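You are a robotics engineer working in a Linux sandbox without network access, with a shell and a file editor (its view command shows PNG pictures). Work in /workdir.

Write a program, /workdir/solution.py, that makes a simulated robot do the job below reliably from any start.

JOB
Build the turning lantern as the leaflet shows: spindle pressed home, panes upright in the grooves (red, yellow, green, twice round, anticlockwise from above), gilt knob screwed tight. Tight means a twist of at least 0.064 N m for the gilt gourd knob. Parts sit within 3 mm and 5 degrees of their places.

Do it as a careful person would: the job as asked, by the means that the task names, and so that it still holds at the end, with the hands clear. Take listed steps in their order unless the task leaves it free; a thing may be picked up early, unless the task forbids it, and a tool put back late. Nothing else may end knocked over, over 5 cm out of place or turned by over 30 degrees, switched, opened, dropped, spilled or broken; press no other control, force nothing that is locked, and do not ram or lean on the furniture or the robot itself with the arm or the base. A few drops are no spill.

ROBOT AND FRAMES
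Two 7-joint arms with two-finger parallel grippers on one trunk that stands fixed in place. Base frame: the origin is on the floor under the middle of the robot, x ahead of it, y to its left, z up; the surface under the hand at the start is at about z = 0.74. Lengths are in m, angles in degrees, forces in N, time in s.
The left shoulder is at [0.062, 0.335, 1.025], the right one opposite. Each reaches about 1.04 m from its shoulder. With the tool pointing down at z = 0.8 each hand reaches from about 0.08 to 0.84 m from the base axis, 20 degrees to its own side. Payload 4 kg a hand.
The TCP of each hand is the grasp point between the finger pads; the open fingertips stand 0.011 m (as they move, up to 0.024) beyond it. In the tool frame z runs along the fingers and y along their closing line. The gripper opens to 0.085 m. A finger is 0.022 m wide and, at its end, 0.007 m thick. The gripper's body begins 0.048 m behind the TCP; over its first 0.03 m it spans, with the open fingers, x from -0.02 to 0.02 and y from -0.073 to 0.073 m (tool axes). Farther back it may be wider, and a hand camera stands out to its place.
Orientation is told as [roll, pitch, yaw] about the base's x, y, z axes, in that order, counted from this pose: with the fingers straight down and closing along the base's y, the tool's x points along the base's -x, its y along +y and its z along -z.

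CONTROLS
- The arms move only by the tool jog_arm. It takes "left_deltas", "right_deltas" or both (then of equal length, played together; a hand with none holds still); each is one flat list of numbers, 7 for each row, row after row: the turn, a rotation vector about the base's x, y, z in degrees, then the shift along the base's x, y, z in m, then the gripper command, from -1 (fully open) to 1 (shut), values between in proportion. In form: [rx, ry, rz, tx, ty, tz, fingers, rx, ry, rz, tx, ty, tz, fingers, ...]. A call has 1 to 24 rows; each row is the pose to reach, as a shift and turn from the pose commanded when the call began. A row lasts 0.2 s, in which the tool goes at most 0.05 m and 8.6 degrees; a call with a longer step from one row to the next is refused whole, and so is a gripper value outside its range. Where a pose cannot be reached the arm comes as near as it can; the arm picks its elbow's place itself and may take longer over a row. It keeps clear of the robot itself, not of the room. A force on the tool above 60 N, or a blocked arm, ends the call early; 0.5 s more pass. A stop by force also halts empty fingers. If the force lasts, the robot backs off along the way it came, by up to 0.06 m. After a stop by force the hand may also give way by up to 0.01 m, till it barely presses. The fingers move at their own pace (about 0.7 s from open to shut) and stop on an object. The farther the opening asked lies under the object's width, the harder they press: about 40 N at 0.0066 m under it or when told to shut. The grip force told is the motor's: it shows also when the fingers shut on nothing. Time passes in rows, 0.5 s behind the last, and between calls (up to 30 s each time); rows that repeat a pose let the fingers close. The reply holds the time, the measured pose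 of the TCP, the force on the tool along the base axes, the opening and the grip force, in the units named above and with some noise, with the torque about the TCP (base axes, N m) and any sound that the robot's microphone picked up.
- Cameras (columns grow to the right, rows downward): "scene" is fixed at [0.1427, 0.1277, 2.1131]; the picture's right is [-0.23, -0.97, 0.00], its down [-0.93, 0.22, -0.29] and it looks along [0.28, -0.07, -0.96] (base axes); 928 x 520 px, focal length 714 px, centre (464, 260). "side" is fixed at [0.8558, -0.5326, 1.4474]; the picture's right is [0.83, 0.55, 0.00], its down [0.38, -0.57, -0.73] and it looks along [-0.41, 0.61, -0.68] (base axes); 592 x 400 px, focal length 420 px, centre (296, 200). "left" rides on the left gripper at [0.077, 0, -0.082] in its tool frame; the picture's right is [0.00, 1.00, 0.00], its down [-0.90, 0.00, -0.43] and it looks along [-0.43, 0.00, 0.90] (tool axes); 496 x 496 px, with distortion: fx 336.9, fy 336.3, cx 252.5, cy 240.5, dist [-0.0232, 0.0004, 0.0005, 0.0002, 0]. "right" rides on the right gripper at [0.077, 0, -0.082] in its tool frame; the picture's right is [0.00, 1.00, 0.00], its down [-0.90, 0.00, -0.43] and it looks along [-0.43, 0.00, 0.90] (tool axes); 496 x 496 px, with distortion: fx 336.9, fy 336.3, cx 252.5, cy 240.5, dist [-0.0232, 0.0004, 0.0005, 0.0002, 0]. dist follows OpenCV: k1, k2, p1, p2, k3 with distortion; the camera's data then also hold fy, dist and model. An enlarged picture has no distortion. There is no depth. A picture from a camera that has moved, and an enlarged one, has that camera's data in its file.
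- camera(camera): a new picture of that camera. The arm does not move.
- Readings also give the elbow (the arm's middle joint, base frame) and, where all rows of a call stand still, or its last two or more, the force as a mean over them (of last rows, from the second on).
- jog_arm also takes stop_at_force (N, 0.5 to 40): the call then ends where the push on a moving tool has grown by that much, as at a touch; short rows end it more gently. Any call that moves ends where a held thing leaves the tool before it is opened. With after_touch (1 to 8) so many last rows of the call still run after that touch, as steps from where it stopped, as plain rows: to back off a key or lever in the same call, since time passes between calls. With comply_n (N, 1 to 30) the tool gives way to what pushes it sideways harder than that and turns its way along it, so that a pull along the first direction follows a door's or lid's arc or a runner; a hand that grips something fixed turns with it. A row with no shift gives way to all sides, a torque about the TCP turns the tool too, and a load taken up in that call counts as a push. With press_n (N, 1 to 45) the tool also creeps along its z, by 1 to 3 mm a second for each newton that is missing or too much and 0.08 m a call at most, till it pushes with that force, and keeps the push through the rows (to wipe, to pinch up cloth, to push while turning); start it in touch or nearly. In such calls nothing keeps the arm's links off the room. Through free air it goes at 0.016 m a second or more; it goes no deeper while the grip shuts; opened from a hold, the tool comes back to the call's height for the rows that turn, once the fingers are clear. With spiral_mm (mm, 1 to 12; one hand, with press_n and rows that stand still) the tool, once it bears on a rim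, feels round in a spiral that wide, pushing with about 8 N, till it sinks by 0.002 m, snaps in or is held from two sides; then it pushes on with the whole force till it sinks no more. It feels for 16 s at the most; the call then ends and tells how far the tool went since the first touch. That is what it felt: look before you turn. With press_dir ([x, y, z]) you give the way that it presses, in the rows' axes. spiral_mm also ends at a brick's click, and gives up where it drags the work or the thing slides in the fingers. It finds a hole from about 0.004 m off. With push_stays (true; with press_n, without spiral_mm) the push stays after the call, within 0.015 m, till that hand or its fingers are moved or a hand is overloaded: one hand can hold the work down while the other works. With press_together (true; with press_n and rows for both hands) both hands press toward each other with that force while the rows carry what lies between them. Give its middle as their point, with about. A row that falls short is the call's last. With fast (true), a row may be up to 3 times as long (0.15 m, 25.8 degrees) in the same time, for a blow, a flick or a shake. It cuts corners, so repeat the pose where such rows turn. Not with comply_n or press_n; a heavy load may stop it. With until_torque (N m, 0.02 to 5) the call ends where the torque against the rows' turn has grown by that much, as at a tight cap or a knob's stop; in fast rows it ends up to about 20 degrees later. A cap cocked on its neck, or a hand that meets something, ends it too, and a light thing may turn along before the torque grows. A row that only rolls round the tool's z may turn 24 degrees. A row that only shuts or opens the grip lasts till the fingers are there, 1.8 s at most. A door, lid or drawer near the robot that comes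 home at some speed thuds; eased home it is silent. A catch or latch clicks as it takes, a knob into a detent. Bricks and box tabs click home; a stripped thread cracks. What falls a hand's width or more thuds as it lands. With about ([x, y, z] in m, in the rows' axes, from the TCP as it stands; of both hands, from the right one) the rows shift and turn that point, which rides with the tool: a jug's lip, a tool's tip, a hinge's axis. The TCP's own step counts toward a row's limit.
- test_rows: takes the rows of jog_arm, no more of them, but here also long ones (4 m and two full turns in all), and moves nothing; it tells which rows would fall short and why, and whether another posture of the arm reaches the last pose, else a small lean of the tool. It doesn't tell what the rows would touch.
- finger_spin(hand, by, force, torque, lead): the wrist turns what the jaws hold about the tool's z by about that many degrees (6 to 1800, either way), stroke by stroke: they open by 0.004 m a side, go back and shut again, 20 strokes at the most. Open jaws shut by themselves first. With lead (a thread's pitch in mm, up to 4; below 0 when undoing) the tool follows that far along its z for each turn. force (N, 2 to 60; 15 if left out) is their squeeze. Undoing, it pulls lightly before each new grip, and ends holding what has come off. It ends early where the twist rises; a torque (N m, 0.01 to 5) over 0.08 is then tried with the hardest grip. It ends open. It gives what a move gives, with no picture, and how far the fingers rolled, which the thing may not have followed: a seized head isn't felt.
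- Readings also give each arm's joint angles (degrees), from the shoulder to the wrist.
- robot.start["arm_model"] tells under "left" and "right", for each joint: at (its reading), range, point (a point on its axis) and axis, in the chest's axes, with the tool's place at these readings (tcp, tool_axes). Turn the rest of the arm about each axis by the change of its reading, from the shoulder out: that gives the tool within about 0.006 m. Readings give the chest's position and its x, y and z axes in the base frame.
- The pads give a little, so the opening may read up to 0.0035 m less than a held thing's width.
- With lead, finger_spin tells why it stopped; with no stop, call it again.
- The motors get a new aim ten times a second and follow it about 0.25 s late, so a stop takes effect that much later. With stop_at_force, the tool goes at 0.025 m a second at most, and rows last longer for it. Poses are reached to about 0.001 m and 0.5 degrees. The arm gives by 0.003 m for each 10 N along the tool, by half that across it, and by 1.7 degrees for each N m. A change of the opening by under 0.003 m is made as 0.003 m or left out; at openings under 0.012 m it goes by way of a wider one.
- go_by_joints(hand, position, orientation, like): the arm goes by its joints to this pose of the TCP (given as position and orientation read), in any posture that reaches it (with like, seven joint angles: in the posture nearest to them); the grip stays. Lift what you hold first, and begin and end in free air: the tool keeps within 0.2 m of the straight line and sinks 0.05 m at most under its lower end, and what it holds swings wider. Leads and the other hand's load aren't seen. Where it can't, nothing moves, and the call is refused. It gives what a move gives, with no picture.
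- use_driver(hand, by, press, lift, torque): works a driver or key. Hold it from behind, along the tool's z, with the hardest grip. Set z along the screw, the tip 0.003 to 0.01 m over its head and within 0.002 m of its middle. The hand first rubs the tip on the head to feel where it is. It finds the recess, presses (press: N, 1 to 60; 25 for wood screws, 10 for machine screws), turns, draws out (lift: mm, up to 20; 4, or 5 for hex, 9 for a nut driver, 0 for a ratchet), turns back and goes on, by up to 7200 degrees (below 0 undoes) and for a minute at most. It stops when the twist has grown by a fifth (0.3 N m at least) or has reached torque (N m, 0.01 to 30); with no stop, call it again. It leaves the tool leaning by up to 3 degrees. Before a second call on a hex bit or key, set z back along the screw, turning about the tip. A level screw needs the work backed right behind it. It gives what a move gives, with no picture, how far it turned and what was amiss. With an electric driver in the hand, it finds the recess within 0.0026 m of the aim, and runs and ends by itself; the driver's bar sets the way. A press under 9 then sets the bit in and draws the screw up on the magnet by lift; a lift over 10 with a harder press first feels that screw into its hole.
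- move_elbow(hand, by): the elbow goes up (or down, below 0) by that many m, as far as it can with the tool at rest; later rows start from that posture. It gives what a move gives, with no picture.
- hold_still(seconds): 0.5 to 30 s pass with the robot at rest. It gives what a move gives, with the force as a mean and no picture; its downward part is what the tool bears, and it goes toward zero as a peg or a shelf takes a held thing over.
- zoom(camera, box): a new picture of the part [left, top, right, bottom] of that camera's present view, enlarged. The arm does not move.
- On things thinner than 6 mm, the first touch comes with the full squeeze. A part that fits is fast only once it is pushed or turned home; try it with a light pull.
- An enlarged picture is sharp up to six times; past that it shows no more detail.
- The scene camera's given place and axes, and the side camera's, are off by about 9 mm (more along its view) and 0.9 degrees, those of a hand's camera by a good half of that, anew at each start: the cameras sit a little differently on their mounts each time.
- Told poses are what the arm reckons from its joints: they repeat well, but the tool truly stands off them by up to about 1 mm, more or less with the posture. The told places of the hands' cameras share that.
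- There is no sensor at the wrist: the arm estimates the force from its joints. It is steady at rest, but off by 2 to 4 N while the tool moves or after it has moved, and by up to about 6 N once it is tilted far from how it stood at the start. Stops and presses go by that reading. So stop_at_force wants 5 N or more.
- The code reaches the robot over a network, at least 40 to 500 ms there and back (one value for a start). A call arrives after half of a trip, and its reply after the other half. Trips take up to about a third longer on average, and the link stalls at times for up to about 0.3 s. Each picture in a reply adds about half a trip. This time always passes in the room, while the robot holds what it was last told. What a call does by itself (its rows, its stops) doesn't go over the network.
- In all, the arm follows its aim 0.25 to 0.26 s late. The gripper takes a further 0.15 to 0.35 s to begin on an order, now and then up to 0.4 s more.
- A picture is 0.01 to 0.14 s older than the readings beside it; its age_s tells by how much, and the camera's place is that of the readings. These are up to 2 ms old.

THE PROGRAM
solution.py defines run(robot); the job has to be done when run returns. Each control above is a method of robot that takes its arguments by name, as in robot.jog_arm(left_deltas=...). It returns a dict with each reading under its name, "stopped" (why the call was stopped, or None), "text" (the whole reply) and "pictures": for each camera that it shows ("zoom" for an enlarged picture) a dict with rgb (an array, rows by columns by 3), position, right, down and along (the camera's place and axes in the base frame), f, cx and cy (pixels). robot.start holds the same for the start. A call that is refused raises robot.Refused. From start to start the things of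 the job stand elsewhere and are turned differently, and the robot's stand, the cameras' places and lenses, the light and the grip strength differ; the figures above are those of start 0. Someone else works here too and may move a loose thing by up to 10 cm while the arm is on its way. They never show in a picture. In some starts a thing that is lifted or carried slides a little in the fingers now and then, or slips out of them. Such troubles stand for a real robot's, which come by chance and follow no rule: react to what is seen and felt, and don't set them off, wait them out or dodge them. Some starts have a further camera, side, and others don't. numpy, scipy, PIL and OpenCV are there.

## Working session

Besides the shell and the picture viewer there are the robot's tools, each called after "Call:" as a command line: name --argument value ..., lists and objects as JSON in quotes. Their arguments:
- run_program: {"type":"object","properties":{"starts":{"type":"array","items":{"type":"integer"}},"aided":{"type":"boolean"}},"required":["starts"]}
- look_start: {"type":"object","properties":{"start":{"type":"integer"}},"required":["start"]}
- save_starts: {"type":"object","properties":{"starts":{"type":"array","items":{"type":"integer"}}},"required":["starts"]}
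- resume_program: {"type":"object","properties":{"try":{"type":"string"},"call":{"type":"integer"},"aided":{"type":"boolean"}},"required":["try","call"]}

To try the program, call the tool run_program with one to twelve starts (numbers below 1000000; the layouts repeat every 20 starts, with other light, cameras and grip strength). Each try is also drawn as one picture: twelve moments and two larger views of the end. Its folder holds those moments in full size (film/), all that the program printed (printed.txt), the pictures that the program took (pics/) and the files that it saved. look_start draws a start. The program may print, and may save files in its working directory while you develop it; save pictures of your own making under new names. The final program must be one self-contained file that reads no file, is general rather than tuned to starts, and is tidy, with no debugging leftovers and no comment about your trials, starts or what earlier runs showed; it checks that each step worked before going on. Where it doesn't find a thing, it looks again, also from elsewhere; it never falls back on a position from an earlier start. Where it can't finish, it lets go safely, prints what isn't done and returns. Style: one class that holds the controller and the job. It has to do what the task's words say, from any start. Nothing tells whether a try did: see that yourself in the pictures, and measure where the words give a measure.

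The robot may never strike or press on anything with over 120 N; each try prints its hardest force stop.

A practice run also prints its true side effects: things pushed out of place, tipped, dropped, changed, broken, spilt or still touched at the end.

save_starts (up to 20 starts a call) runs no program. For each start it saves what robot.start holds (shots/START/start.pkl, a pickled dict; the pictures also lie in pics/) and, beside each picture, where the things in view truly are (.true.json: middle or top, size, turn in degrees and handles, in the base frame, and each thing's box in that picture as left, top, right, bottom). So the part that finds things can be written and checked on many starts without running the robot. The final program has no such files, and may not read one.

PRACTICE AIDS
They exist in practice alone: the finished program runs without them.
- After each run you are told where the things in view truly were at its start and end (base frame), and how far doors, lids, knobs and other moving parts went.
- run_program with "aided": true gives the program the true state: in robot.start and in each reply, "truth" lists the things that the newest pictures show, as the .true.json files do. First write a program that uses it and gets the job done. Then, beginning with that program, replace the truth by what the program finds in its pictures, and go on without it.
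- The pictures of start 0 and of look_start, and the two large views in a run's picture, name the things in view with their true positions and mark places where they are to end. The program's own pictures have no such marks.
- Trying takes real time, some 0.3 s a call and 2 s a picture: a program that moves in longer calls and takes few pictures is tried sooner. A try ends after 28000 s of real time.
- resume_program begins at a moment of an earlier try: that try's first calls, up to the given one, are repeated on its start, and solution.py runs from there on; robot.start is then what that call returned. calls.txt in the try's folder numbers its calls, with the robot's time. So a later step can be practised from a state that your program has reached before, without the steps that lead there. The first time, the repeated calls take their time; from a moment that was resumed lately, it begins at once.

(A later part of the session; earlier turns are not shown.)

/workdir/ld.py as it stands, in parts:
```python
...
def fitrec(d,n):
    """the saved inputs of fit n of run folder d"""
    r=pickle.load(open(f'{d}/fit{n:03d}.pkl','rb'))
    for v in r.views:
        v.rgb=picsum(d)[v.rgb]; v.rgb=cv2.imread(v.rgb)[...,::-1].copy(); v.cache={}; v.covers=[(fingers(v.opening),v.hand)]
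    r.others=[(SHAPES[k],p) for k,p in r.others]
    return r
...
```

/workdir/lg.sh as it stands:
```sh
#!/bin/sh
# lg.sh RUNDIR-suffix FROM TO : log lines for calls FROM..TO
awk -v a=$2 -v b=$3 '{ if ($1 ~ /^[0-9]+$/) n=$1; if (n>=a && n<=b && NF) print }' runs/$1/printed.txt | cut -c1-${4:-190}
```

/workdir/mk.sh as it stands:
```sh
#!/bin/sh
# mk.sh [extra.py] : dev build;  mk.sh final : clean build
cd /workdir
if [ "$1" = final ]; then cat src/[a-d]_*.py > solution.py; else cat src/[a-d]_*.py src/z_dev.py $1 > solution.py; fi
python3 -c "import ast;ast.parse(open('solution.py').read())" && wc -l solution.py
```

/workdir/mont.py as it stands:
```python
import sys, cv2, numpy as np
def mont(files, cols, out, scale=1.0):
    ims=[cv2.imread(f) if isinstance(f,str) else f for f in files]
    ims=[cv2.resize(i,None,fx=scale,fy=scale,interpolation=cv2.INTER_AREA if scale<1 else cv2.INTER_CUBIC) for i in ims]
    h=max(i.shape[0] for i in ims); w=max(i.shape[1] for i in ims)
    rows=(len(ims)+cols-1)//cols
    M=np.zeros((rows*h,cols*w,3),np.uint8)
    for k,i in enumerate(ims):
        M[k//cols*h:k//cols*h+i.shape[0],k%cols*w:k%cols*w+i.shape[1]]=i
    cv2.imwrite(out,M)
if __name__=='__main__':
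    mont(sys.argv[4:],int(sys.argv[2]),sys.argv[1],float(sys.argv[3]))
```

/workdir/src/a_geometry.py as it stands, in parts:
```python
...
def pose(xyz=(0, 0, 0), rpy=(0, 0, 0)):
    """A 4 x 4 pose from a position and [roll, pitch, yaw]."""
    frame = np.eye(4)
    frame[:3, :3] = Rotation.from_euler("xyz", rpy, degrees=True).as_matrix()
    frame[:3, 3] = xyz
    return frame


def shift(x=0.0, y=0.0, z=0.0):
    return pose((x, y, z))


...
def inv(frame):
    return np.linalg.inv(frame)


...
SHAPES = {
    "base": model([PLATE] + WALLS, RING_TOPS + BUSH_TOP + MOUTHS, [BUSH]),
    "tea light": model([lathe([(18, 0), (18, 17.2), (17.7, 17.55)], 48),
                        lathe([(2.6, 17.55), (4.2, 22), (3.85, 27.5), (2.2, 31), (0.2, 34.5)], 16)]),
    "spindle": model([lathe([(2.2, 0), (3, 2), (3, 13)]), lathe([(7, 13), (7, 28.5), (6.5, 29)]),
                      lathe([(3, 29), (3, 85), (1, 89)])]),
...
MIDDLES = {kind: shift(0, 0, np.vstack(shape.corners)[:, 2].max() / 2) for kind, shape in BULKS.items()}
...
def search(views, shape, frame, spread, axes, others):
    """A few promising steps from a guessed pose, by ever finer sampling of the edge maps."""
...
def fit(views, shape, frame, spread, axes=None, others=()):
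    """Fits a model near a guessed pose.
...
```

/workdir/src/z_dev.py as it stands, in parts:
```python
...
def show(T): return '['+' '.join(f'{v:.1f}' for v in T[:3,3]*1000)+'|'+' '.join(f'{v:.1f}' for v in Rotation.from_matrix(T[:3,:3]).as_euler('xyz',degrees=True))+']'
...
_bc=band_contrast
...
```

```bash
cd /workdir && ./lg.sh 046_start78 483 505 175 | grep -v -E '^(band|bead|share)' | head -60; ./lg.sh 046_start78 264 275 175 | head -30
```

```text
 483 1055.8   jog l 3  [467.7 -26.3 996.5|-0.4 3.8 -147.6] w2.7 g36 F [1.6, -1.3, -1.6] j3 3 j7 -75 
 484 1058.1   jog l 7  [467.6 -26.6 1024.4|-0.2 3.9 -148.1] w2.7 g36 F [0.6, 0.3, -1.1] j3 3 j7 -74 
 485 1060.3   jog l 7 {'stop_at_force': 7} [467.6 -27.4 1009.2|-0.6 4.3 -147.6] w2.7 g36 F [0.4, 0.8, -0.1] j3 3 j7 -75 
 486 1060.3   fit#203 base [501.9 -81.1 740.0|0.0 0.0 1.6] step [0.1, -0.3, -0.0, -0.0, -0.0, -0.1] sup 0.83 t0.5
 487 1060.3   fit#204 post [499.7 -6.0 756.0|-0.1 0.1 91.8] step [0.0, 0.0, 0.0, -0.1, 0.0, 0.0] sup 0.67 t0.4
 487 1060.3   fit#205 post [435.9 -45.8 756.0|0.1 0.3 150.6] step [0.0, 0.0, 0.0, -0.0, 0.1, -0.1] sup 0.79 t0.3
 488 1060.3   fit#206 pane HELD [5.9 -0.2 -98.7|0.4 -3.4 0.2] step [0.6, 0.4, 1.0, -0.1, 0.7, 0.8] sup 0.61 t0.6
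 488 1060.3   fit#207 pane HELD [6.6 -0.5 -100.9|0.4 -4.4 -0.6] step [-0.2, 0.0, 15.8, 0.0, -0.3, 0.0] sup 0.61 t0.4
 489 1065.8   jog l 3  [467.8 -25.8 992.3|0.0 3.6 -148.4] w2.7 g36 F [0.8, 0.0, -0.9] j3 3 j7 -74 
 490 1069.5   jog l 14 {'stop_at_force': 6} [467.3 -26.0 979.5|-0.0 3.7 -148.4] w2.7 g35 F [0.9, 0.3, 0.2] j3 3 j7 -74 
 491 1071.0   jog l 20 {'stop_at_force': 10} [467.7 -27.0 979.4|0.0 3.4 -148.4] w2.7 g35 F [0.3, 0.7, -0.6] j3 3 j7 -74 STOP  row 3 (left hand): the force on the tool changed 
 492 1072.5   jog l 3  [467.3 -25.6 996.3|-0.3 3.1 -148.4] w2.7 g36 F [1.4, 0.6, -1.4] j3 3 j7 -73 
 492 1072.5 TROUBLE the pane does not go in @ insert < install < install
 493 1073.8   jog l 2  [465.4 -28.0 1041.5|-0.2 3.1 -148.4] w2.7 g36 F [1.0, -0.9, -0.9] j3 3 j7 -73 
 493 1073.8 INSTALL pane
 494 1075.6   jog l 5  [468.3 -26.2 1023.8|-0.6 3.5 -148.4] w2.7 g36 F [1.0, -0.9, -1.1] j3 3 j7 -73 
 495 1078.1   jog l 8 {'stop_at_force': 7} [468.1 -25.8 1008.3|-0.3 3.1 -148.9] w2.7 g35 F [0.5, -0.6, -0.3] j3 3 j7 -73 
 496 1078.1   fit#208 base [501.5 -81.2 740.0|0.0 0.0 1.7] step [-0.5, -0.1, -0.0, -0.0, 0.0, 0.1] sup 0.83 t0.5
 497 1078.1   fit#209 post [499.1 -6.0 756.0|0.1 0.1 91.9] step [0.0, -0.0, -0.0, 0.2, 0.0, 0.0] sup 0.71 t0.5
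 497 1078.1   fit#210 post [435.4 -46.0 756.0|0.2 0.2 150.8] step [-0.0, -0.0, 0.0, 0.1, -0.1, 0.0] sup 0.82 t0.3
 498 1078.1   fit#211 pane HELD [5.4 -0.1 -97.8|0.4 -2.8 0.2] step [0.4, 0.0, 0.9, -0.0, 0.6, 0.0] sup 0.66 t0.6
 498 1078.1   fit#212 pane HELD [5.3 -0.1 -97.3|0.4 -3.3 0.2] step [-0.5, -0.0, 18.9, 0.0, 0.0, -0.0] sup 0.66 t0.4
 499 1083.5   jog l 3  [468.7 -26.1 991.2|-0.2 3.2 -148.4] w2.7 g35 F [0.4, -0.7, -0.7] j3 3 j7 -73 
 500 1087.1   jog l 14 {'stop_at_force': 6} [467.2 -26.2 977.5|-0.2 3.2 -148.4] w2.7 g36 F [0.7, -0.9, -0.6] j3 3 j7 -74 
 501 1092.3   jog l 19 {'stop_at_force': 10} [468.2 -26.0 873.9|-0.3 2.7 -148.5] w2.7 g36 F [1.2, -0.9, 0.3] j3 3 j7 -74 
 502 1094.3   jog l 2  [468.3 -26.0 874.2|-0.3 2.7 -148.5] w14.8 g0 F [1.2, -0.9, 0.5] j3 3 j7 -74 
 503 1095.6   jog l 2  [466.3 -27.8 919.9|-0.2 2.7 -148.5] w14.8 g0 F [0.9, -1.1, -1.9] j3 3 j7 -74 
 504 1095.6   fit#213 pane [467.2 -25.9 779.6|0.4 0.1 -148.3] step [0.1, -0.1, 4.0, 0.4, 0.1, -0.1] sup 0.82 t0.6
 504 1095.6 SEATED pane 1
 504 1095.6 INSTALL pane
 505 1101.3   jog l 18  [459.5 400.4 1099.0|0.1 -0.2 -89.8] w85.0 g0 F [1.1, -0.3, -0.9] j3 25 j7 -74 
 264  592.8   jog r 5  [484.9 -377.5 874.3|0.0 0.2 -93.6] w2.7 g36 F [0.3, -0.5, 2.4] j3 -49 j7 60 
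 265  597.0   jog r 17  [537.5 -135.1 1021.7|0.1 -0.5 -148.3] w2.7 g35 F [0.0, -0.9, 3.7] j3 -39 j7 -6 
 266  598.7   jog r 4 {'stop_at_force': 7} [536.2 -135.5 1015.3|-0.3 -0.1 -148.3] w2.7 g36 F [-0.5, 0.3, 3.9] j3 -39 j7 -6 
 267  598.7   fit#103 base [501.7 -80.6 740.0|0.0 0.0 1.8] step [-0.8, -0.7, 0.0, 0.0, -0.0, 0.2] sup 0.70 t0.6
 268  598.7   fit#104 post [568.2 -116.7 756.0|0.1 -0.2 -28.2] step [-0.0, 0.1, 0.0, -0.1, 0.2, -0.0] sup 0.65 t0.5
 268  598.7   fit#105 post [504.1 -155.9 756.0|0.1 0.1 -87.9] step [-0.1, -0.1, -0.0, 0.2, -0.0, 0.3] sup 0.71 t0.4
 269  598.7   fit#106 pane HELD [0.3 0.1 -105.7|-0.1 0.1 179.9] step [0.1, -0.1, 0.3, 0.1, -0.1, -0.1] sup 0.70 t0.6
 269  598.7   fit#107 pane HELD [0.3 0.1 -105.7|-0.1 0.1 179.9] step [0.0, -0.1, 13.3, 0.1, -0.1, -0.1] sup 0.70 t0.5
 270  604.5   jog r 3  [535.5 -136.6 999.8|0.1 0.3 -148.3] w2.7 g36 F [-0.5, -0.6, 4.9] j3 -39 j7 -7 
 271  608.2   jog r 14 {'stop_at_force': 6} [536.0 -136.3 984.7|0.1 0.3 -148.3] w2.7 g36 F [1.4, -1.5, 3.5] j3 -38 j7 -7 
 272  613.4   jog r 19 {'stop_at_force': 10} [535.6 -136.0 882.2|0.1 0.3 -148.3] w2.7 g36 F [0.9, -1.3, 4.2] j3 -36 j7 -11 
 273  614.8   jog r 2  [535.6 -136.0 882.2|0.1 0.3 -148.3] w14.8 g0 F [1.0, -1.1, 4.0] j3 -36 j7 -11 
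 274  616.0   jog r 2  [535.8 -135.4 927.6|-0.1 0.3 -148.2] w14.8 g0 F [0.9, -1.6, 1.8] j3 -37 j7 -9 
 275  616.0   fit#108 pane [536.2 -136.1 777.0|-0.0 -0.0 31.5] step [0.0, -0.3, 1.4, -0.0, -0.0, -0.0] sup 0.85 t0.6
 275  616.0 SEATED pane 4
 275  616.0 INSTALL pane
```

```bash
cd /workdir/runs/046_start78 && python3 ../../mont.py /tmp/m.png 3 0.62 fit151a.jpg fit151b.jpg fit106a.jpg fit211a.jpg fit211b.jpg fit106b.jpg && python3 -c "
from PIL import Image;print(Image.open('/tmp/m.png').size)"
```

```text
(924, 616)
```

View /tmp/m.png

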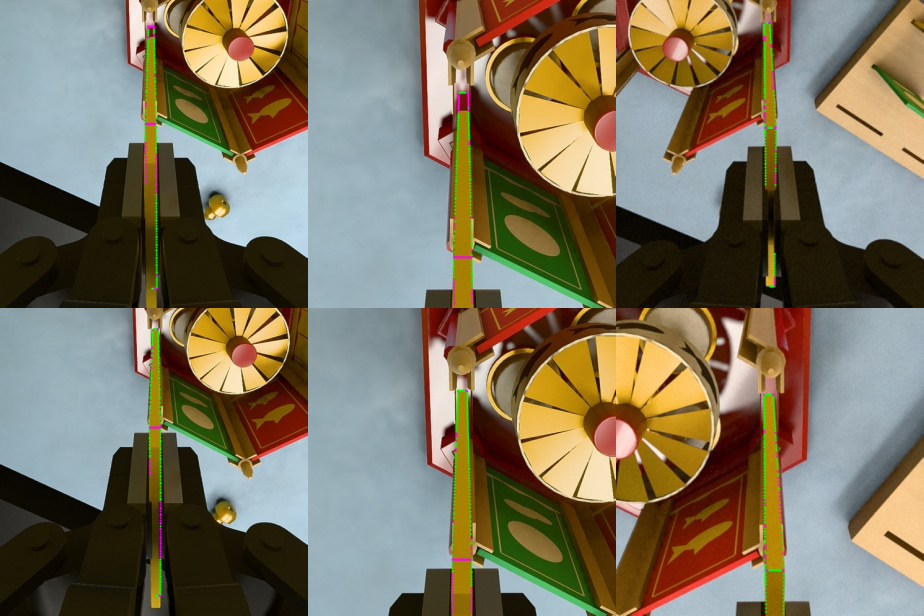

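```bash
cd /workdir && cat ld.py && sed -n 300,467p src/a_geometry.py
```

```text
import pickle,sys,importlib.util,numpy as np
spec=importlib.util.spec_from_file_location('solution','/workdir/solution.py'); S=importlib.util.module_from_spec(spec); sys.modules['solution']=S; spec.loader.exec_module(S)
globals().update({k:v for k,v in S.__dict__.items() if not k.startswith('__')})
def load(f):
    b=Dev.__new__(Dev); b.__dict__.update(pickle.load(open(f,'rb'))); return b
np.set_printoptions(precision=3,suppress=True,linewidth=170)
import json,glob,cv2
def pv(run,name,arm,opening=0.04):
    d=glob.glob(f'runs/{run}*')[0]; j=json.load(open(f'{d}/pics/{name}_zoom.json'))
    fr=pose(j['position']); fr[:3,:3]=Rotation.from_matrix(np.transpose([j[k] for k in('right','down','along')])).as_matrix()
    hand=fr@inv(CAMERA)
    v=Record(rgb=cv2.imread(f'{d}/pics/{name}_zoom.png')[...,::-1].copy(),frame=hand@arm.mount,f=j['f'],hand=hand,cache={},centre=np.array([j['cx'],j['cy']]),covers=[(fingers(opening),hand)])
    v.tint=table_tint(v,arm.tint); return v
def fitrec(d,n):
    """the saved inputs of fit n of run folder d"""
    r=pickle.load(open(f'{d}/fit{n:03d}.pkl','rb'))
    for v in r.views:
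        v.rgb=picsum(d)[v.rgb]; v.rgb=cv2.imread(v.rgb)[...,::-1].copy(); v.cache={}; v.covers=[(fingers(v.opening),v.hand)]
    r.others=[(SHAPES[k],p) for k,p in r.others]
    return r
_ps={}
def picsum(d):
    if d not in _ps: _ps[d]={int(cv2.imread(f).sum(dtype=np.int64)):f for f in glob.glob(f'{d}/pics/*zoom.png')}
    return _ps[d]
def tune(make,p,steps,cases,rounds=3):
    """coordinate search over model parameters; cases: (views,guess,spread,axes,others)"""
    def score(p):
        sh=make(p); return np.mean([refine(v,sh,g,np.array(s,float)*(MM,MM,MM,1,1,1),g if a is None else a,o,np.zeros(6)).support for v,g,s,a,o in cases])
    best=score(p); print('start',round(best,3))
    for r in range(rounds):
        for k in steps:
            for d in (1,-1,2,-2):
                q=dict(p); q[k]=round(p[k]+d*steps[k]/2**r,3); sc=score(q)
                if sc>best+1e-3: best,p=sc,q
        print(round(best,3),p)
    return p
def views_of(f):
    V=pickle.load(open(f,'rb'))
    for v in V: v.cache={}; v.covers=[(fingers(v.opening),v.hand)]
    return V
def rectify(v,frame,k=4):
    x,z=np.meshgrid(np.arange(-36,36,1/k),np.arange(112,-4,-1/k))
    return sampled(v,v.rgb,apply(frame,np.dstack([x,0*x,z])*MM))[...,::-1]
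    keep = rim | (front1 & front2 & ((n1 * n2).sum(1) < 0.75))
    a, b, weight = a[keep], b[keep], np.where(rim[keep], 1.0, 0.6)
    span = np.linalg.norm(project(view, apply(frame, a)) - project(view, apply(frame, b)), axis=1)
    marks = np.concatenate([[0], np.cumsum(np.minimum(span, 1500))])
    along = np.arange(0.5, marks[-1], max(2.0, marks[-1] / (4 * count)))
    edge = np.searchsorted(marks, along) - 1
    share = (along - marks[edge]) / (marks[edge + 1] - marks[edge])
    points = a[edge] + (b - a)[edge] * share[:, None]
    world = apply(frame, points)
    pixels = project(view, world)
    size = np.array(view.rgb.shape[1::-1])
    seen = np.flatnonzero(((pixels > 3) & (pixels < size - 4)).all(1))
    for cover, place in [(shape, frame), *others, *view.covers]:
        seen = seen[~hidden(world[seen], view.frame[:3, 3], cover, place)]
    seen = seen[np.linspace(0, len(seen) - 1, min(count, len(seen))).astype(int)]
    return points[seen], unit(b - a)[edge[seen]], weight[edge[seen]]


def normals(view, frame, points, directions):
    """The pixels of edge points, and the edges' normals in the picture."""
    pixels = project(view, apply(frame, points))
    along = unit(project(view, apply(frame, points + 1e-4 * directions)) - pixels)
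    return pixels, along[:, ::-1] * (-1, 1)


def gradients(view):
    """The colour gradients of a picture, and the size of one that counts as an edge."""
    if "gradients" not in view.cache:
        smooth = cv2.GaussianBlur(np.sqrt(view.rgb.astype(np.float32) + 10) * 22, (0, 0), 0.9)
        gx, gy = cv2.Sobel(smooth, -1, 1, 0) / 8, cv2.Sobel(smooth, -1, 0, 1) / 8
        grain = np.percentile(np.sqrt((gx ** 2 + gy ** 2).sum(2)), 40)
        view.cache["gradients"] = gx, gy, 2.5 + 2 * grain
    return view.cache["gradients"]


def edge_map(view, blur):
    """Edge strength for eight directions, spread over some pixels."""
    if "edges" not in view.cache:
        gx, gy, floor = gradients(view)
        xx, xy, yy = (gx * gx).sum(2), (gx * gy).sum(2), (gy * gy).sum(2)
        angle = 0.5 * np.arctan2(2 * xy, xx - yy)
        strength = (xx + yy) / (xx + yy + floor ** 2)
        view.cache["edges"] = [(strength * np.cos(angle - k * np.pi / 8) ** 24).astype(np.float32)
                               for k in range(8)]
    radius = int(2 ** round(np.log2(np.clip(blur, 1, 32))))
    if radius not in view.cache:
        disc = cv2.getStructuringElement(cv2.MORPH_RECT, (2 * (radius // 2) + 1,) * 2)
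        view.cache[radius] = np.stack([
            cv2.GaussianBlur(cv2.dilate(cv2.blur(layer, (3, 3)), disc), (0, 0), 0.7 * radius)
            for layer in view.cache["edges"]])
    return view.cache[radius]


def nearest_edges(view, pixels, across, reach):
    """For each point, the offset and the strength of the best edge along its normal."""
    gx, gy, floor = gradients(view)
    offsets = np.arange(-reach - 1, reach + 1.01, 0.5)
    grid = (pixels[:, None] + across[:, None] * offsets[:, None]).astype(np.float32)
    sx, sy = (cv2.remap(g, grid[..., 0], grid[..., 1], cv2.INTER_CUBIC) for g in (gx, gy))
    nx, ny = across[:, 0, None, None], across[:, 1, None, None]
    power = np.linalg.norm(sx * nx + sy * ny, axis=2)
    square = power > 1.8 * np.linalg.norm(sy * nx - sx * ny, axis=2)
    before, here, after = power[:, :-2], power[:, 1:-1], power[:, 2:]
    strength = here ** 2 / (here ** 2 + floor ** 2) * (here >= before) * (here > after) * square[:, 1:-1]
    best = (strength * np.exp(-(offsets[1:-1] / reach) ** 2)).argmax(1)
    rows = np.arange(len(best))
    before, here, after = before[rows, best], here[rows, best], after[rows, best]
    fraction = 0.5 * (before - after) / np.minimum(before - 2 * here + after, -1e-6)
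    return offsets[best + 1] + 0.5 * np.clip(fraction, -1, 1), strength[rows, best]


def search(views, shape, frame, spread, axes, others):
    """A few promising steps from a guessed pose, by ever finer sampling of the edge maps."""
    used = [(view, *outline(view, shape, frame, others, max(200 // len(views), 70))) for view in views]
    used = [item for item in used if len(item[1]) >= 12]
    if not used:
        return np.zeros((1, 6))
    random = np.random.default_rng(1)

    def pictured(steps, ahead=0.0):
        frames = axes @ twist(steps) @ inv(axes) @ frame
        return [project(view, placed(frames, points + ahead * directions)) for view, points, directions, _ in used]

    moved = np.linalg.norm(np.hstack(pictured(np.diag(spread))) - np.hstack(pictured(np.zeros((1, 6)))), axis=2)
    pixels_per_spread = np.maximum(moved.mean(1), 1e-6)
    blur = 1.0
    while np.prod(np.maximum(1, pixels_per_spread / blur)) > 700:
        blur *= 2
    steps = random.uniform(-1, 1, (2500, 6)) * spread
    steps[0] = 0
    while True:
        seen, score = pictured(steps), 0
        for (view, _, _, weight), pixels, ahead in zip(used, seen, pictured(steps, 1e-4)):
            along = ahead - pixels
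            bins = np.round(np.arctan2(along[..., 0], -along[..., 1]) * 8 / np.pi).astype(int) % 8
            at = np.clip(np.round(pixels), 0, np.array(view.rgb.shape[1::-1]) - 1).astype(int)
            score += edge_map(view, blur)[bins, at[..., 1], at[..., 0]] @ weight / weight.sum()
        order = np.argsort(-score * (1 - 0.02 * ((steps / np.maximum(spread, 1e-9)) ** 2).mean(1)))
        picked, room, pixels = [], np.ones(len(steps), bool), np.hstack(seen)[:, ::10]
        for index in order[:600]:
            if room[index] and len(picked) < (4 if blur <= 1 else 12):
                picked.append(index)
                room &= np.abs(pixels - pixels[index]).max(2).mean(1) > 1.5 * blur
        if blur <= 1:
            return steps[picked]
        jitter = np.minimum(spread, 1.3 * blur * spread / pixels_per_spread)
        steps = np.vstack([steps[picked], np.repeat(steps[picked], 1500 // len(picked), axis=0)])
        steps[len(picked):] += random.normal(0, 0.6, (len(steps) - len(picked), 6)) * jitter
        steps = np.clip(steps, -1.2 * spread, 1.2 * spread)
        blur /= 2


def matches(view, frame, samples, reach):
    """Edge points of a model with the places, normals and weights of the edges found for them."""
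    points, directions, weight = samples
    pixels, across = normals(view, frame, points, directions)
    offset, strength = nearest_edges(view, pixels, across, reach)
    return Record(points=points, pixels=pixels + across * offset[:, None], across=across,
                  weight=weight * strength, offset=offset, full=weight.sum())


def misfit(view, frame, match):
    return ((project(view, apply(frame, match.points)) - match.pixels) * match.across).sum(1)


def refine(views, shape, frame, spread, axes, others, step):
    """Draws a model onto the nearest edges; gives its pose and the share of edges that agree."""
    free, local = np.flatnonzero(spread), inv(axes) @ frame
    step, used = step.copy(), []
    for stage, reach in enumerate((3.0, 3.0, 2.5, 2.0, 2.0, 2.0)):
        place = axes @ twist(step) @ local
        if stage % 3 == 0:
            used = [(view, outline(view, shape, place, others)) for view in views]
            used = [(view, samples) for view, samples in used if len(samples[0]) >= 12]
        if not used:
            return Record(pose=place, support=0.0, step=step)
        found = [(view, matches(view, place, samples, reach)) for view, samples in used]

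        def errors(at):
            return np.concatenate([misfit(view, axes @ twist(at) @ local, m) for view, m in found])

        error = errors(step)
        weight = np.concatenate([m.weight / m.full for _, m in found])
        support = float(weight @ np.exp(-(error / 1.5) ** 2) / len(found))
        if len(free):
            slope = np.stack([(errors(step + 1e-3 * spread * np.eye(6)[k]) - error) / 1e-3 for k in free], 1)
            weight = 150 * weight / (1 + (error / (0.4 * reach)) ** 2)
            prior = 6 * np.eye(len(free))
            step[free] -= spread[free] * np.linalg.solve(
                slope.T @ (slope * weight[:, None]) + prior,
                slope.T @ (error * weight) + prior @ (step[free] / spread[free]))
    shown = sum(len(m.points) for _, m in found)
    return Record(pose=axes @ twist(step) @ local, support=support * min(shown / 120, 1), step=step)


def fit(views, shape, frame, spread, axes=None, others=()):
    """Fits a model near a guessed pose.

    spread says how far it may be off along and about the given axes (its own, if there are
    none), in mm and degrees; others are the (model, pose) pairs that may hide it. Of views
    from one place, the first leads the search.
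    """
    spread = np.array(spread, float) * (MM, MM, MM, 1, 1, 1)
    axes = frame if axes is None else axes
    leading = views if np.ptp([view.frame[:3, 3] for view in views], axis=0).max() > 0.02 else views[:1]
    starts = search(leading, shape, frame, spread, axes, others)
    fits = [refine(views, shape, frame, spread, axes, others, step) for step in starts]
    return max(fits, key=lambda f: f.support - 0.01 * ((f.step / np.maximum(spread, 1e-9)) ** 2).sum())
```

```bash
cd /workdir && ./mk.sh >/dev/null && cat > t_h.py <<'P'
from ld import *
d='runs/046_start78'
for n in (151,156,161,206,211,106):
    r=fitrec(d,n); h=r.views[0].hand; pads=h@shift(0,0,-0.02)
    print(n,'was',show(inv(h)@r.result.pose),round(r.result.support,2))
    for sp in ((8,2,8,9,8,6),(8,1,10,1,6,1)):
        for vs in (r.views,r.views[::-1],r.views[:1]):
            f=fit(vs,SHAPES['pane'],r.guess,sp,pads,r.others); print('   ',sp,len(vs),show(inv(h)@f.pose),round(f.support,2))
P
python3 t_h.py
```

```text
151 was [2.9 0.1 -105.7|0.4 -1.3 0.4] 0.6
    (8, 2, 8, 9, 8, 6) 2 [-1.1 -0.1 -91.8|0.4 1.4 0.2] 0.77
    (8, 2, 8, 9, 8, 6) 2 [5.9 -0.1 -94.5|0.4 -4.6 0.2] 0.7
    (8, 2, 8, 9, 8, 6) 1 [-0.7 -0.1 -91.5|0.4 1.2 0.2] 0.82
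    (8, 1, 10, 1, 6, 1) 2 [3.4 -0.3 -87.0|0.4 -2.1 0.0] 0.85
    (8, 1, 10, 1, 6, 1) 2 [7.0 -0.1 -97.7|0.4 -5.6 0.2] 0.67
    (8, 1, 10, 1, 6, 1) 1 [3.6 -0.3 -88.0|0.4 -1.8 0.1] 0.85
156 was [3.8 -0.1 -105.9|0.3 -1.9 0.3] 0.56
    (8, 2, 8, 9, 8, 6) 2 [3.7 -0.3 -87.5|0.4 -2.1 -0.0] 0.79
    (8, 2, 8, 9, 8, 6) 2 [9.9 0.1 -106.5|0.4 -7.4 0.4] 0.55
    (8, 2, 8, 9, 8, 6) 1 [4.3 -0.3 -90.2|0.4 -1.5 0.1] 0.79
    (8, 1, 10, 1, 6, 1) 2 [3.6 -0.3 -87.3|0.4 -2.1 0.0] 0.79
    (8, 1, 10, 1, 6, 1) 2 [6.2 -0.1 -94.7|0.4 -5.7 0.2] 0.65
    (8, 1, 10, 1, 6, 1) 1 [4.1 -0.3 -89.4|0.4 -1.7 0.1] 0.8
161 was [4.9 -0.0 -105.9|0.3 -2.6 0.4] 0.56
    (8, 2, 8, 9, 8, 6) 2 [9.7 0.1 -105.5|0.4 -6.5 0.4] 0.57
    (8, 2, 8, 9, 8, 6) 2 [9.6 0.1 -105.0|0.4 -6.9 0.4] 0.57
    (8, 2, 8, 9, 8, 6) 1 [9.7 -0.4 -105.2|0.1 -6.9 0.2] 0.6
    (8, 1, 10, 1, 6, 1) 2 [3.7 -0.3 -87.1|0.4 -2.2 -0.0] 0.82
    (8, 1, 10, 1, 6, 1) 2 [4.9 -0.3 -90.5|0.3 -3.4 0.1] 0.71
    (8, 1, 10, 1, 6, 1) 1 [4.0 -0.4 -88.0|0.3 -2.1 0.1] 0.83
206 was [5.9 -0.2 -98.7|0.4 -3.4 0.2] 0.61
    (8, 2, 8, 9, 8, 6) 2 [4.2 -0.2 -93.1|0.4 -2.9 0.1] 0.68
    (8, 2, 8, 9, 8, 6) 2 [4.1 -0.2 -92.8|0.3 -3.0 0.1] 0.68
    (8, 2, 8, 9, 8, 6) 1 [4.6 -0.2 -94.7|0.3 -3.3 0.1] 0.61
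    (8, 1, 10, 1, 6, 1) 2 [4.3 -0.2 -94.6|0.4 -0.6 0.2] 0.7
    (8, 1, 10, 1, 6, 1) 2 [3.1 -0.3 -90.0|0.4 -1.6 0.1] 0.75
    (8, 1, 10, 1, 6, 1) 1 [4.2 -0.2 -94.5|0.3 -0.6 0.2] 0.69
211 was [5.4 -0.1 -97.8|0.4 -2.8 0.2] 0.66
    (8, 2, 8, 9, 8, 6) 2 [3.0 -0.2 -90.1|0.4 -1.5 0.1] 0.77
    (8, 2, 8, 9, 8, 6) 2 [3.1 0.5 -90.5|0.4 -1.4 1.4] 0.81
    (8, 2, 8, 9, 8, 6) 1 [7.3 -0.2 -92.5|0.4 -6.2 0.0] 0.62
    (8, 1, 10, 1, 6, 1) 2 [3.0 -0.3 -89.9|0.4 -1.5 0.1] 0.76
    (8, 1, 10, 1, 6, 1) 2 [2.9 -0.3 -89.8|0.4 -1.6 0.1] 0.79
    (8, 1, 10, 1, 6, 1) 1 [4.1 -0.2 -94.5|0.4 -0.6 0.2] 0.72
106 was [0.3 0.1 -105.7|-0.1 0.1 179.9] 0.7
    (8, 2, 8, 9, 8, 6) 2 [0.3 0.1 -105.7|-0.1 0.1 179.9] 0.7
    (8, 2, 8, 9, 8, 6) 2 [0.1 0.1 -103.8|-0.1 2.2 179.9] 0.71
    (8, 2, 8, 9, 8, 6) 1 [-0.2 0.3 -101.7|-0.2 4.3 -179.7] 0.7
    (8, 1, 10, 1, 6, 1) 2 [-0.1 0.2 -102.3|-0.1 3.7 -179.9] 0.71
    (8, 1, 10, 1, 6, 1) 2 [0.3 0.1 -105.7|-0.1 0.1 179.9] 0.7
    (8, 1, 10, 1, 6, 1) 1 [-0.1 0.3 -102.2|-0.2 3.8 -179.8] 0.71
```

```bash
cd /workdir/runs/046_start78 && ls fit142* && python3 ../../mont.py /tmp/m.png 4 0.62 fit142a.jpg fit142b.jpg fit142c.jpg fit142d.jpg fit144a.jpg fit145a.jpg fit146a.jpg fit147a.jpg
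```

```text
fit142.pkl
fit142a.jpg
fit142b.jpg
fit142c.jpg
fit142d.jpg
fit142e.jpg
```

View /tmp/m.png

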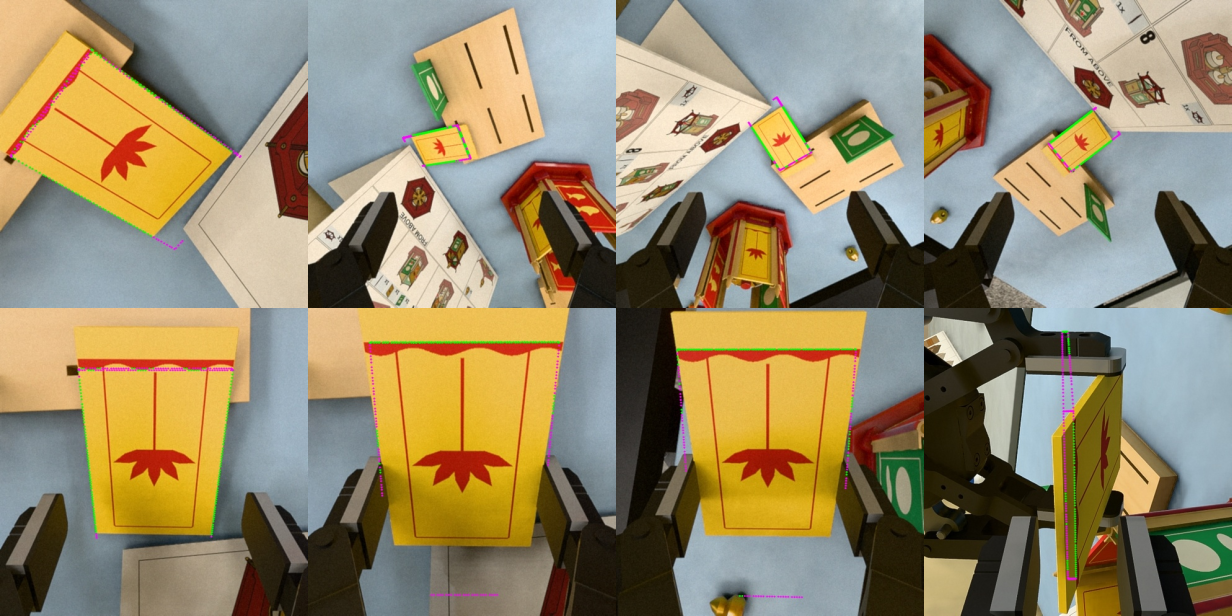

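```bash
cd /workdir && cat > t_h.py <<'P'
from ld import *
import re,sys
for d in sys.argv[1:]:
  L=[l for l in open(f'{d}/printed.txt',errors='ignore') if 'pane HELD' in l]
  ns=[int(re.search(r'fit#(\d+)',l).group(1)) for l in L]
  for n in ns:
    r=fitrec(d,n)
    if tuple(r.spread)[:3]!=(1.5,0.7,1.2): continue
    h=r.views[0].hand; pads=h@shift(0,0,-0.02)
    f=max((fit(r.views,SHAPES['pane'],r.guess@shift(0,0,z),(8,1,8,1,6,1),pads,r.others) for z in (-0.016,0,0.016)),key=lambda f:f.support)
    print(d[5:],n,'was',show(inv(h)@r.result.pose),round(r.result.support,2),'wide',show(inv(h)@f.pose),round(f.support,2),'<<<' if f.support>r.result.support+0.1 else '')
P
python3 t_h.py runs/046_start78 runs/041_start64 runs/041_start68 runs/041_start71 runs/041_start72 runs/043_start78 2>&1 | cut -c1-150
```

```text
046_start78 97 was [-0.4 0.1 -106.0|-0.0 0.1 179.9] 0.72 wide [-0.4 0.1 -106.0|-0.0 0.1 179.8] 0.72 
046_start78 106 was [0.3 0.1 -105.7|-0.1 0.1 179.9] 0.7 wide [-1.9 0.0 -96.6|-0.2 1.6 179.8] 0.72 
046_start78 124 was [0.2 -0.4 -105.9|0.4 -0.2 -0.3] 0.8 wide [0.2 -0.5 -105.9|0.4 -0.2 -0.4] 0.8 
046_start78 133 was [-0.1 0.1 -105.8|0.0 0.1 0.1] 0.72 wide [-3.4 0.0 -94.4|0.1 2.0 -0.0] 0.72 
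046_start78 151 was [2.9 0.1 -105.7|0.4 -1.3 0.4] 0.6 wide [3.3 -0.3 -86.5|0.4 -2.2 0.0] 0.86 <<<
046_start78 156 was [3.8 -0.1 -105.9|0.3 -1.9 0.3] 0.56 wide [3.7 -0.3 -87.6|0.4 -2.0 0.0] 0.79 <<<
046_start78 161 was [4.9 -0.0 -105.9|0.3 -2.6 0.4] 0.56 wide [3.5 -0.3 -86.6|0.4 -2.3 -0.0] 0.83 <<<
046_start78 166 was [6.4 -0.0 -105.2|0.3 -3.2 0.4] 0.53 wide [3.4 -0.3 -86.2|0.4 -2.3 -0.0] 0.84 <<<
046_start78 171 was [8.4 -0.1 -102.7|0.3 -4.7 0.3] 0.61 wide [3.3 -0.3 -86.6|0.4 -2.2 0.0] 0.8 <<<
046_start78 176 was [8.3 -0.1 -102.0|0.3 -4.7 0.3] 0.61 wide [3.4 -0.4 -86.4|0.3 -2.3 -0.0] 0.84 <<<
046_start78 181 was [8.3 -0.0 -101.7|0.3 -5.4 0.4] 0.61 wide [3.5 -0.3 -87.1|0.4 -2.1 0.1] 0.79 <<<
046_start78 186 was [8.0 -0.1 -101.4|0.3 -5.5 0.4] 0.64 wide [3.2 -0.3 -86.9|0.4 -2.0 0.1] 0.77 <<<
046_start78 191 was [6.5 -0.6 -100.6|0.4 -4.3 -0.6] 0.61 wide [3.2 -0.3 -90.5|0.3 -1.6 0.1] 0.78 <<<
046_start78 196 was [6.5 -0.6 -100.0|0.4 -4.2 -0.6] 0.64 wide [3.1 -0.3 -89.6|0.4 -1.7 0.1] 0.78 <<<
046_start78 201 was [6.2 -0.6 -99.6|0.4 -4.0 -0.6] 0.62 wide [2.9 -0.3 -89.1|0.4 -1.7 0.1] 0.74 <<<
046_start78 206 was [5.9 -0.2 -98.7|0.4 -3.4 0.2] 0.61 wide [3.1 -0.3 -90.1|0.4 -1.5 0.1] 0.75 <<<
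046_start78 211 was [5.4 -0.1 -97.8|0.4 -2.8 0.2] 0.66 wide [4.1 -0.1 -94.4|0.4 -0.6 0.2] 0.74 
046_start78 220 was [-0.1 0.0 -105.9|0.0 0.3 0.0] 0.78 wide [-1.4 0.2 -100.3|0.1 -0.6 0.2] 0.79 
041_start64 88 was [-0.1 0.1 -105.9|-0.1 0.3 -0.4] 0.71 wide [1.6 0.6 -105.6|-0.0 -1.4 0.4] 0.65 
041_start64 95 was [-0.8 -0.1 -105.6|0.2 -0.4 179.5] 0.76 wide [-2.1 0.1 -99.7|0.1 0.4 179.9] 0.76 
041_start64 102 was [-0.5 0.3 -105.6|0.0 0.0 -180.0] 0.76 wide [-3.9 0.0 -92.0|0.1 -2.5 179.6] 0.74 
041_start64 109 was [-0.3 0.2 -105.6|-0.1 0.4 -0.2] 0.73 wide [-5.0 0.5 -103.3|0.0 2.0 0.1] 0.7 
041_start64 116 was [-0.7 0.2 -105.4|-0.0 0.5 -0.3] 0.77 wide [-0.7 -0.0 -105.4|-0.1 0.5 -0.5] 0.78 
041_start64 123 was [0.1 0.3 -106.4|0.0 -0.9 -0.2] 0.69 wide [1.2 0.2 -111.8|-0.0 -0.2 -0.3] 0.73 
041_start68 94 was [-0.1 0.1 -105.5|-0.0 0.1 0.2] 0.75 wide [-0.4 0.1 -103.9|0.0 -0.1 0.2] 0.76 
041_start68 101 was [-0.2 -0.1 -105.3|-0.0 0.2 -0.2] 0.7 wide [-0.4 -0.2 -104.0|0.0 0.0 -0.2] 0.71 
041_start68 108 was [-0.3 -0.1 -106.1|0.1 -0.3 179.9] 0.79 wide [0.0 -0.1 -108.2|0.1 -0.6 179.9] 0.79 
041_start68 123 was [-0.0 0.1 -105.5|-0.0 0.1 0.3] 0.81 wide [-0.4 0.1 -103.8|0.0 -0.2 0.3] 0.81 
041_start68 130 was [-1.0 -0.1 -105.6|0.0 0.4 -0.4] 0.69 wide [-0.7 -0.1 -107.1|0.0 0.6 -0.5] 0.69 
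041_start68 137 was [-0.4 -0.0 -106.1|-0.1 0.4 -0.2] 0.75 wide [-1.2 -0.1 -102.1|0.1 -0.1 -0.1] 0.76 
041_start71 107 was [-0.1 0.1 -105.8|0.0 0.1 -0.1] 0.75 wide [0.0 0.1 -106.5|0.1 0.2 -0.1] 0.75 
041_start71 114 was [-1.2 0.3 -105.8|0.0 0.3 -0.0] 0.8 wide [-1.4 0.3 -104.9|-0.0 0.2 0.0] 0.79 
041_start71 121 was [-0.6 0.2 -106.4|0.1 0.1 0.0] 0.78 wide [-0.4 0.1 -107.4|0.1 0.3 0.0] 0.79 
041_start71 128 was [-0.1 0.2 -105.6|0.0 -0.0 -0.0] 0.76 wide [-0.2 0.2 -105.1|0.0 -0.1 -0.0] 0.77 
041_start71 135 was [0.1 0.3 -105.7|-0.1 -0.1 -179.8] 0.81 wide [-0.1 0.3 -104.6|-0.0 0.1 -179.8] 0.8 
041_start71 142 was [0.6 0.2 -105.7|-0.1 0.4 179.8] 0.77 wide [0.2 0.2 -103.8|0.0 0.7 179.8] 0.77 
041_start72 94 was [-0.3 0.2 -105.3|-0.0 0.5 0.3] 0.79 wide [-0.3 0.2 -105.3|-0.0 0.5 0.3] 0.78 
041_start72 101 was [-0.5 0.1 -105.4|0.0 0.5 -0.2] 0.84 wide [-5.5 -0.1 -103.1|-0.0 2.2 -0.2] 0.86 
041_start72 108 was [0.2 0.1 -106.0|-0.0 -0.1 0.1] 0.8 wide [0.2 0.2 -106.0|-0.0 -0.1 0.2] 0.81 
041_start72 115 was [-0.4 0.2 -105.7|-0.0 0.3 0.2] 0.74 wide [-0.4 0.2 -105.7|-0.0 0.3 0.2] 0.74 
041_start72 122 was [-0.7 0.1 -106.0|0.0 0.4 -0.2] 0.84 wide [-0.7 0.1 -106.0|0.0 0.4 -0.2] 0.84 
041_start72 129 was [0.1 0.1 -105.7|-0.0 0.2 0.2] 0.85 wide [0.1 0.2 -105.7|-0.0 0.2 0.2] 0.84 
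043_start78 89 was [-0.0 0.1 -105.3|0.1 -0.0 0.0] 0.77 wide [-0.1 0.1 -105.3|0.1 -0.1 -0.0] 0.76 
043_start78 96 was [0.3 0.1 -105.6|0.1 0.0 -0.1] 0.76 wide [0.3 0.1 -105.6|0.1 0.0 -0.1] 0.77 
043_start78 103 was [0.2 0.3 -105.3|-0.1 0.1 -179.9] 0.81 wide [0.2 0.3 -105.2|-0.1 0.1 -179.9] 0.81 
043_start78 110 was [-1.2 0.1 -105.6|-0.0 -0.3 179.9] 0.73 wide [-1.2 0.1 -105.5|-0.1 -0.3 179.9] 0.73 
043_start78 117 was [-1.1 0.1 -105.4|-0.0 -0.1 179.9] 0.72 wide [-5.5 0.0 -88.8|-0.1 -0.9 180.0] 0.78 
043_start78 124 was [0.2 0.1 -105.6|0.0 -0.1 0.0] 0.81 wide [0.1 0.1 -105.5|0.0 -0.1 0.0] 0.81 
```

```bash
cd /workdir && cat > t_h2.py <<'P'
from ld import *
d='runs/046_start78'
for n in (142,143):
    r=fitrec(d,n)
    for z in (-0.016,0,0.016):
        g=r.guess@shift(0,0,z); f=fit(r.views,SHAPES['pane'],g,r.spread,r.axes@shift(0,0,z),r.others)
        print(n,z,show(f.pose@MIDDLES['pane']),round(f.support,2),round(S._bc(r.views,f.pose,r.others),2))
for n in (145,146):
    r=fitrec(d,n); h=r.views[0].hand
    for z in (-0.016,0,0.016):
        g=r.guess@shift(0,0,z); f=fit(r.views,SHAPES['pane'],g,r.spread,r.axes,r.others)
        print(n,z,show(inv(h)@f.pose),round(f.support,2))
P
python3 t_h2.py; grep -n -A22 'def band_contrast' src/b_colour.py
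```

```text
142 -0.016 [671.2 -290.9 743.4|-81.2 5.8 87.5] 0.47 0.25
142 0 [653.5 -288.0 752.7|-73.0 1.3 84.2] 0.61 1.78
142 0.016 [635.7 -288.5 747.9|-84.6 4.1 86.5] 0.61 0.2
143 -0.016 [638.0 -286.0 758.4|-107.0 -0.8 -96.3] 0.73 1.11
143 0 [651.8 -290.5 743.7|-100.8 -10.0 -92.7] 0.47 0.25
143 0.016 [669.1 -290.4 746.0|-94.2 -4.8 -92.6] 0.34 0.37
145 -0.016 [70.2 -1.8 -13.2|-87.6 -8.0 89.3] 0.29
145 0 [49.0 0.0 4.5|-100.2 -0.2 89.6] 0.54
145 0.016 [36.9 -0.3 -11.0|-88.9 -1.8 89.8] 0.88
146 -0.016 [50.1 -4.8 6.8|-108.3 5.7 80.9] 0.31
146 0 [47.2 -1.4 12.2|-102.9 -1.5 89.9] 0.6
146 0.016 [36.7 -0.1 -11.1|-88.8 -1.4 89.9] 0.78
189:def band_contrast(views, frame, others):
190-    """How plainly the wavy band shows that is printed near the foot of a pane with this pose."""
191-    x, z = np.meshgrid(np.arange(-22, 23, 2), (12, 13.5, 15, 20, 22))
192-    sums = np.zeros(2)
193-    for view in views:
194-        eye = apply(inv(frame), view.frame[:3, 3])
195-        points = apply(frame, np.dstack([x, np.full(x.shape, 1.45 * np.sign(eye[1])), z]) * MM)
196-        seen = sampled(view, colour_map(view, "seen"), points).min(0) > 0.5
197-        for shape, place in others:
198-            seen &= ~hidden(points.reshape(-1, 3), view.frame[:3, 3], shape, place).reshape(x.shape).any(0)
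199-        colours = sampled(view, chroma(view), points)
200-        contrast = np.linalg.norm(colours[:3] - colours[3:].mean(0), axis=2).max(0)
201-        if seen.sum() > 5:
202-            sums += unit(eye)[1] ** 2 * seen.mean() * np.array([np.median(contrast[seen]), 1])
203-    return sums[0] / sums[1] if sums[1] > 0.02 else 0.25
204-
205-
206-def bead_redness(views, frame, others):
207-    """How red the views are where they show the bead of a post with this pose; below 0 if they are not."""
208-    points = apply(frame, lathe([(3.05, z) for z in range(26, 125, 4)], 8, (3.7, 0)) * MM)
209-    total = 0.0
210-    for view in views:
211-        seen = np.ones(len(points), bool)
```

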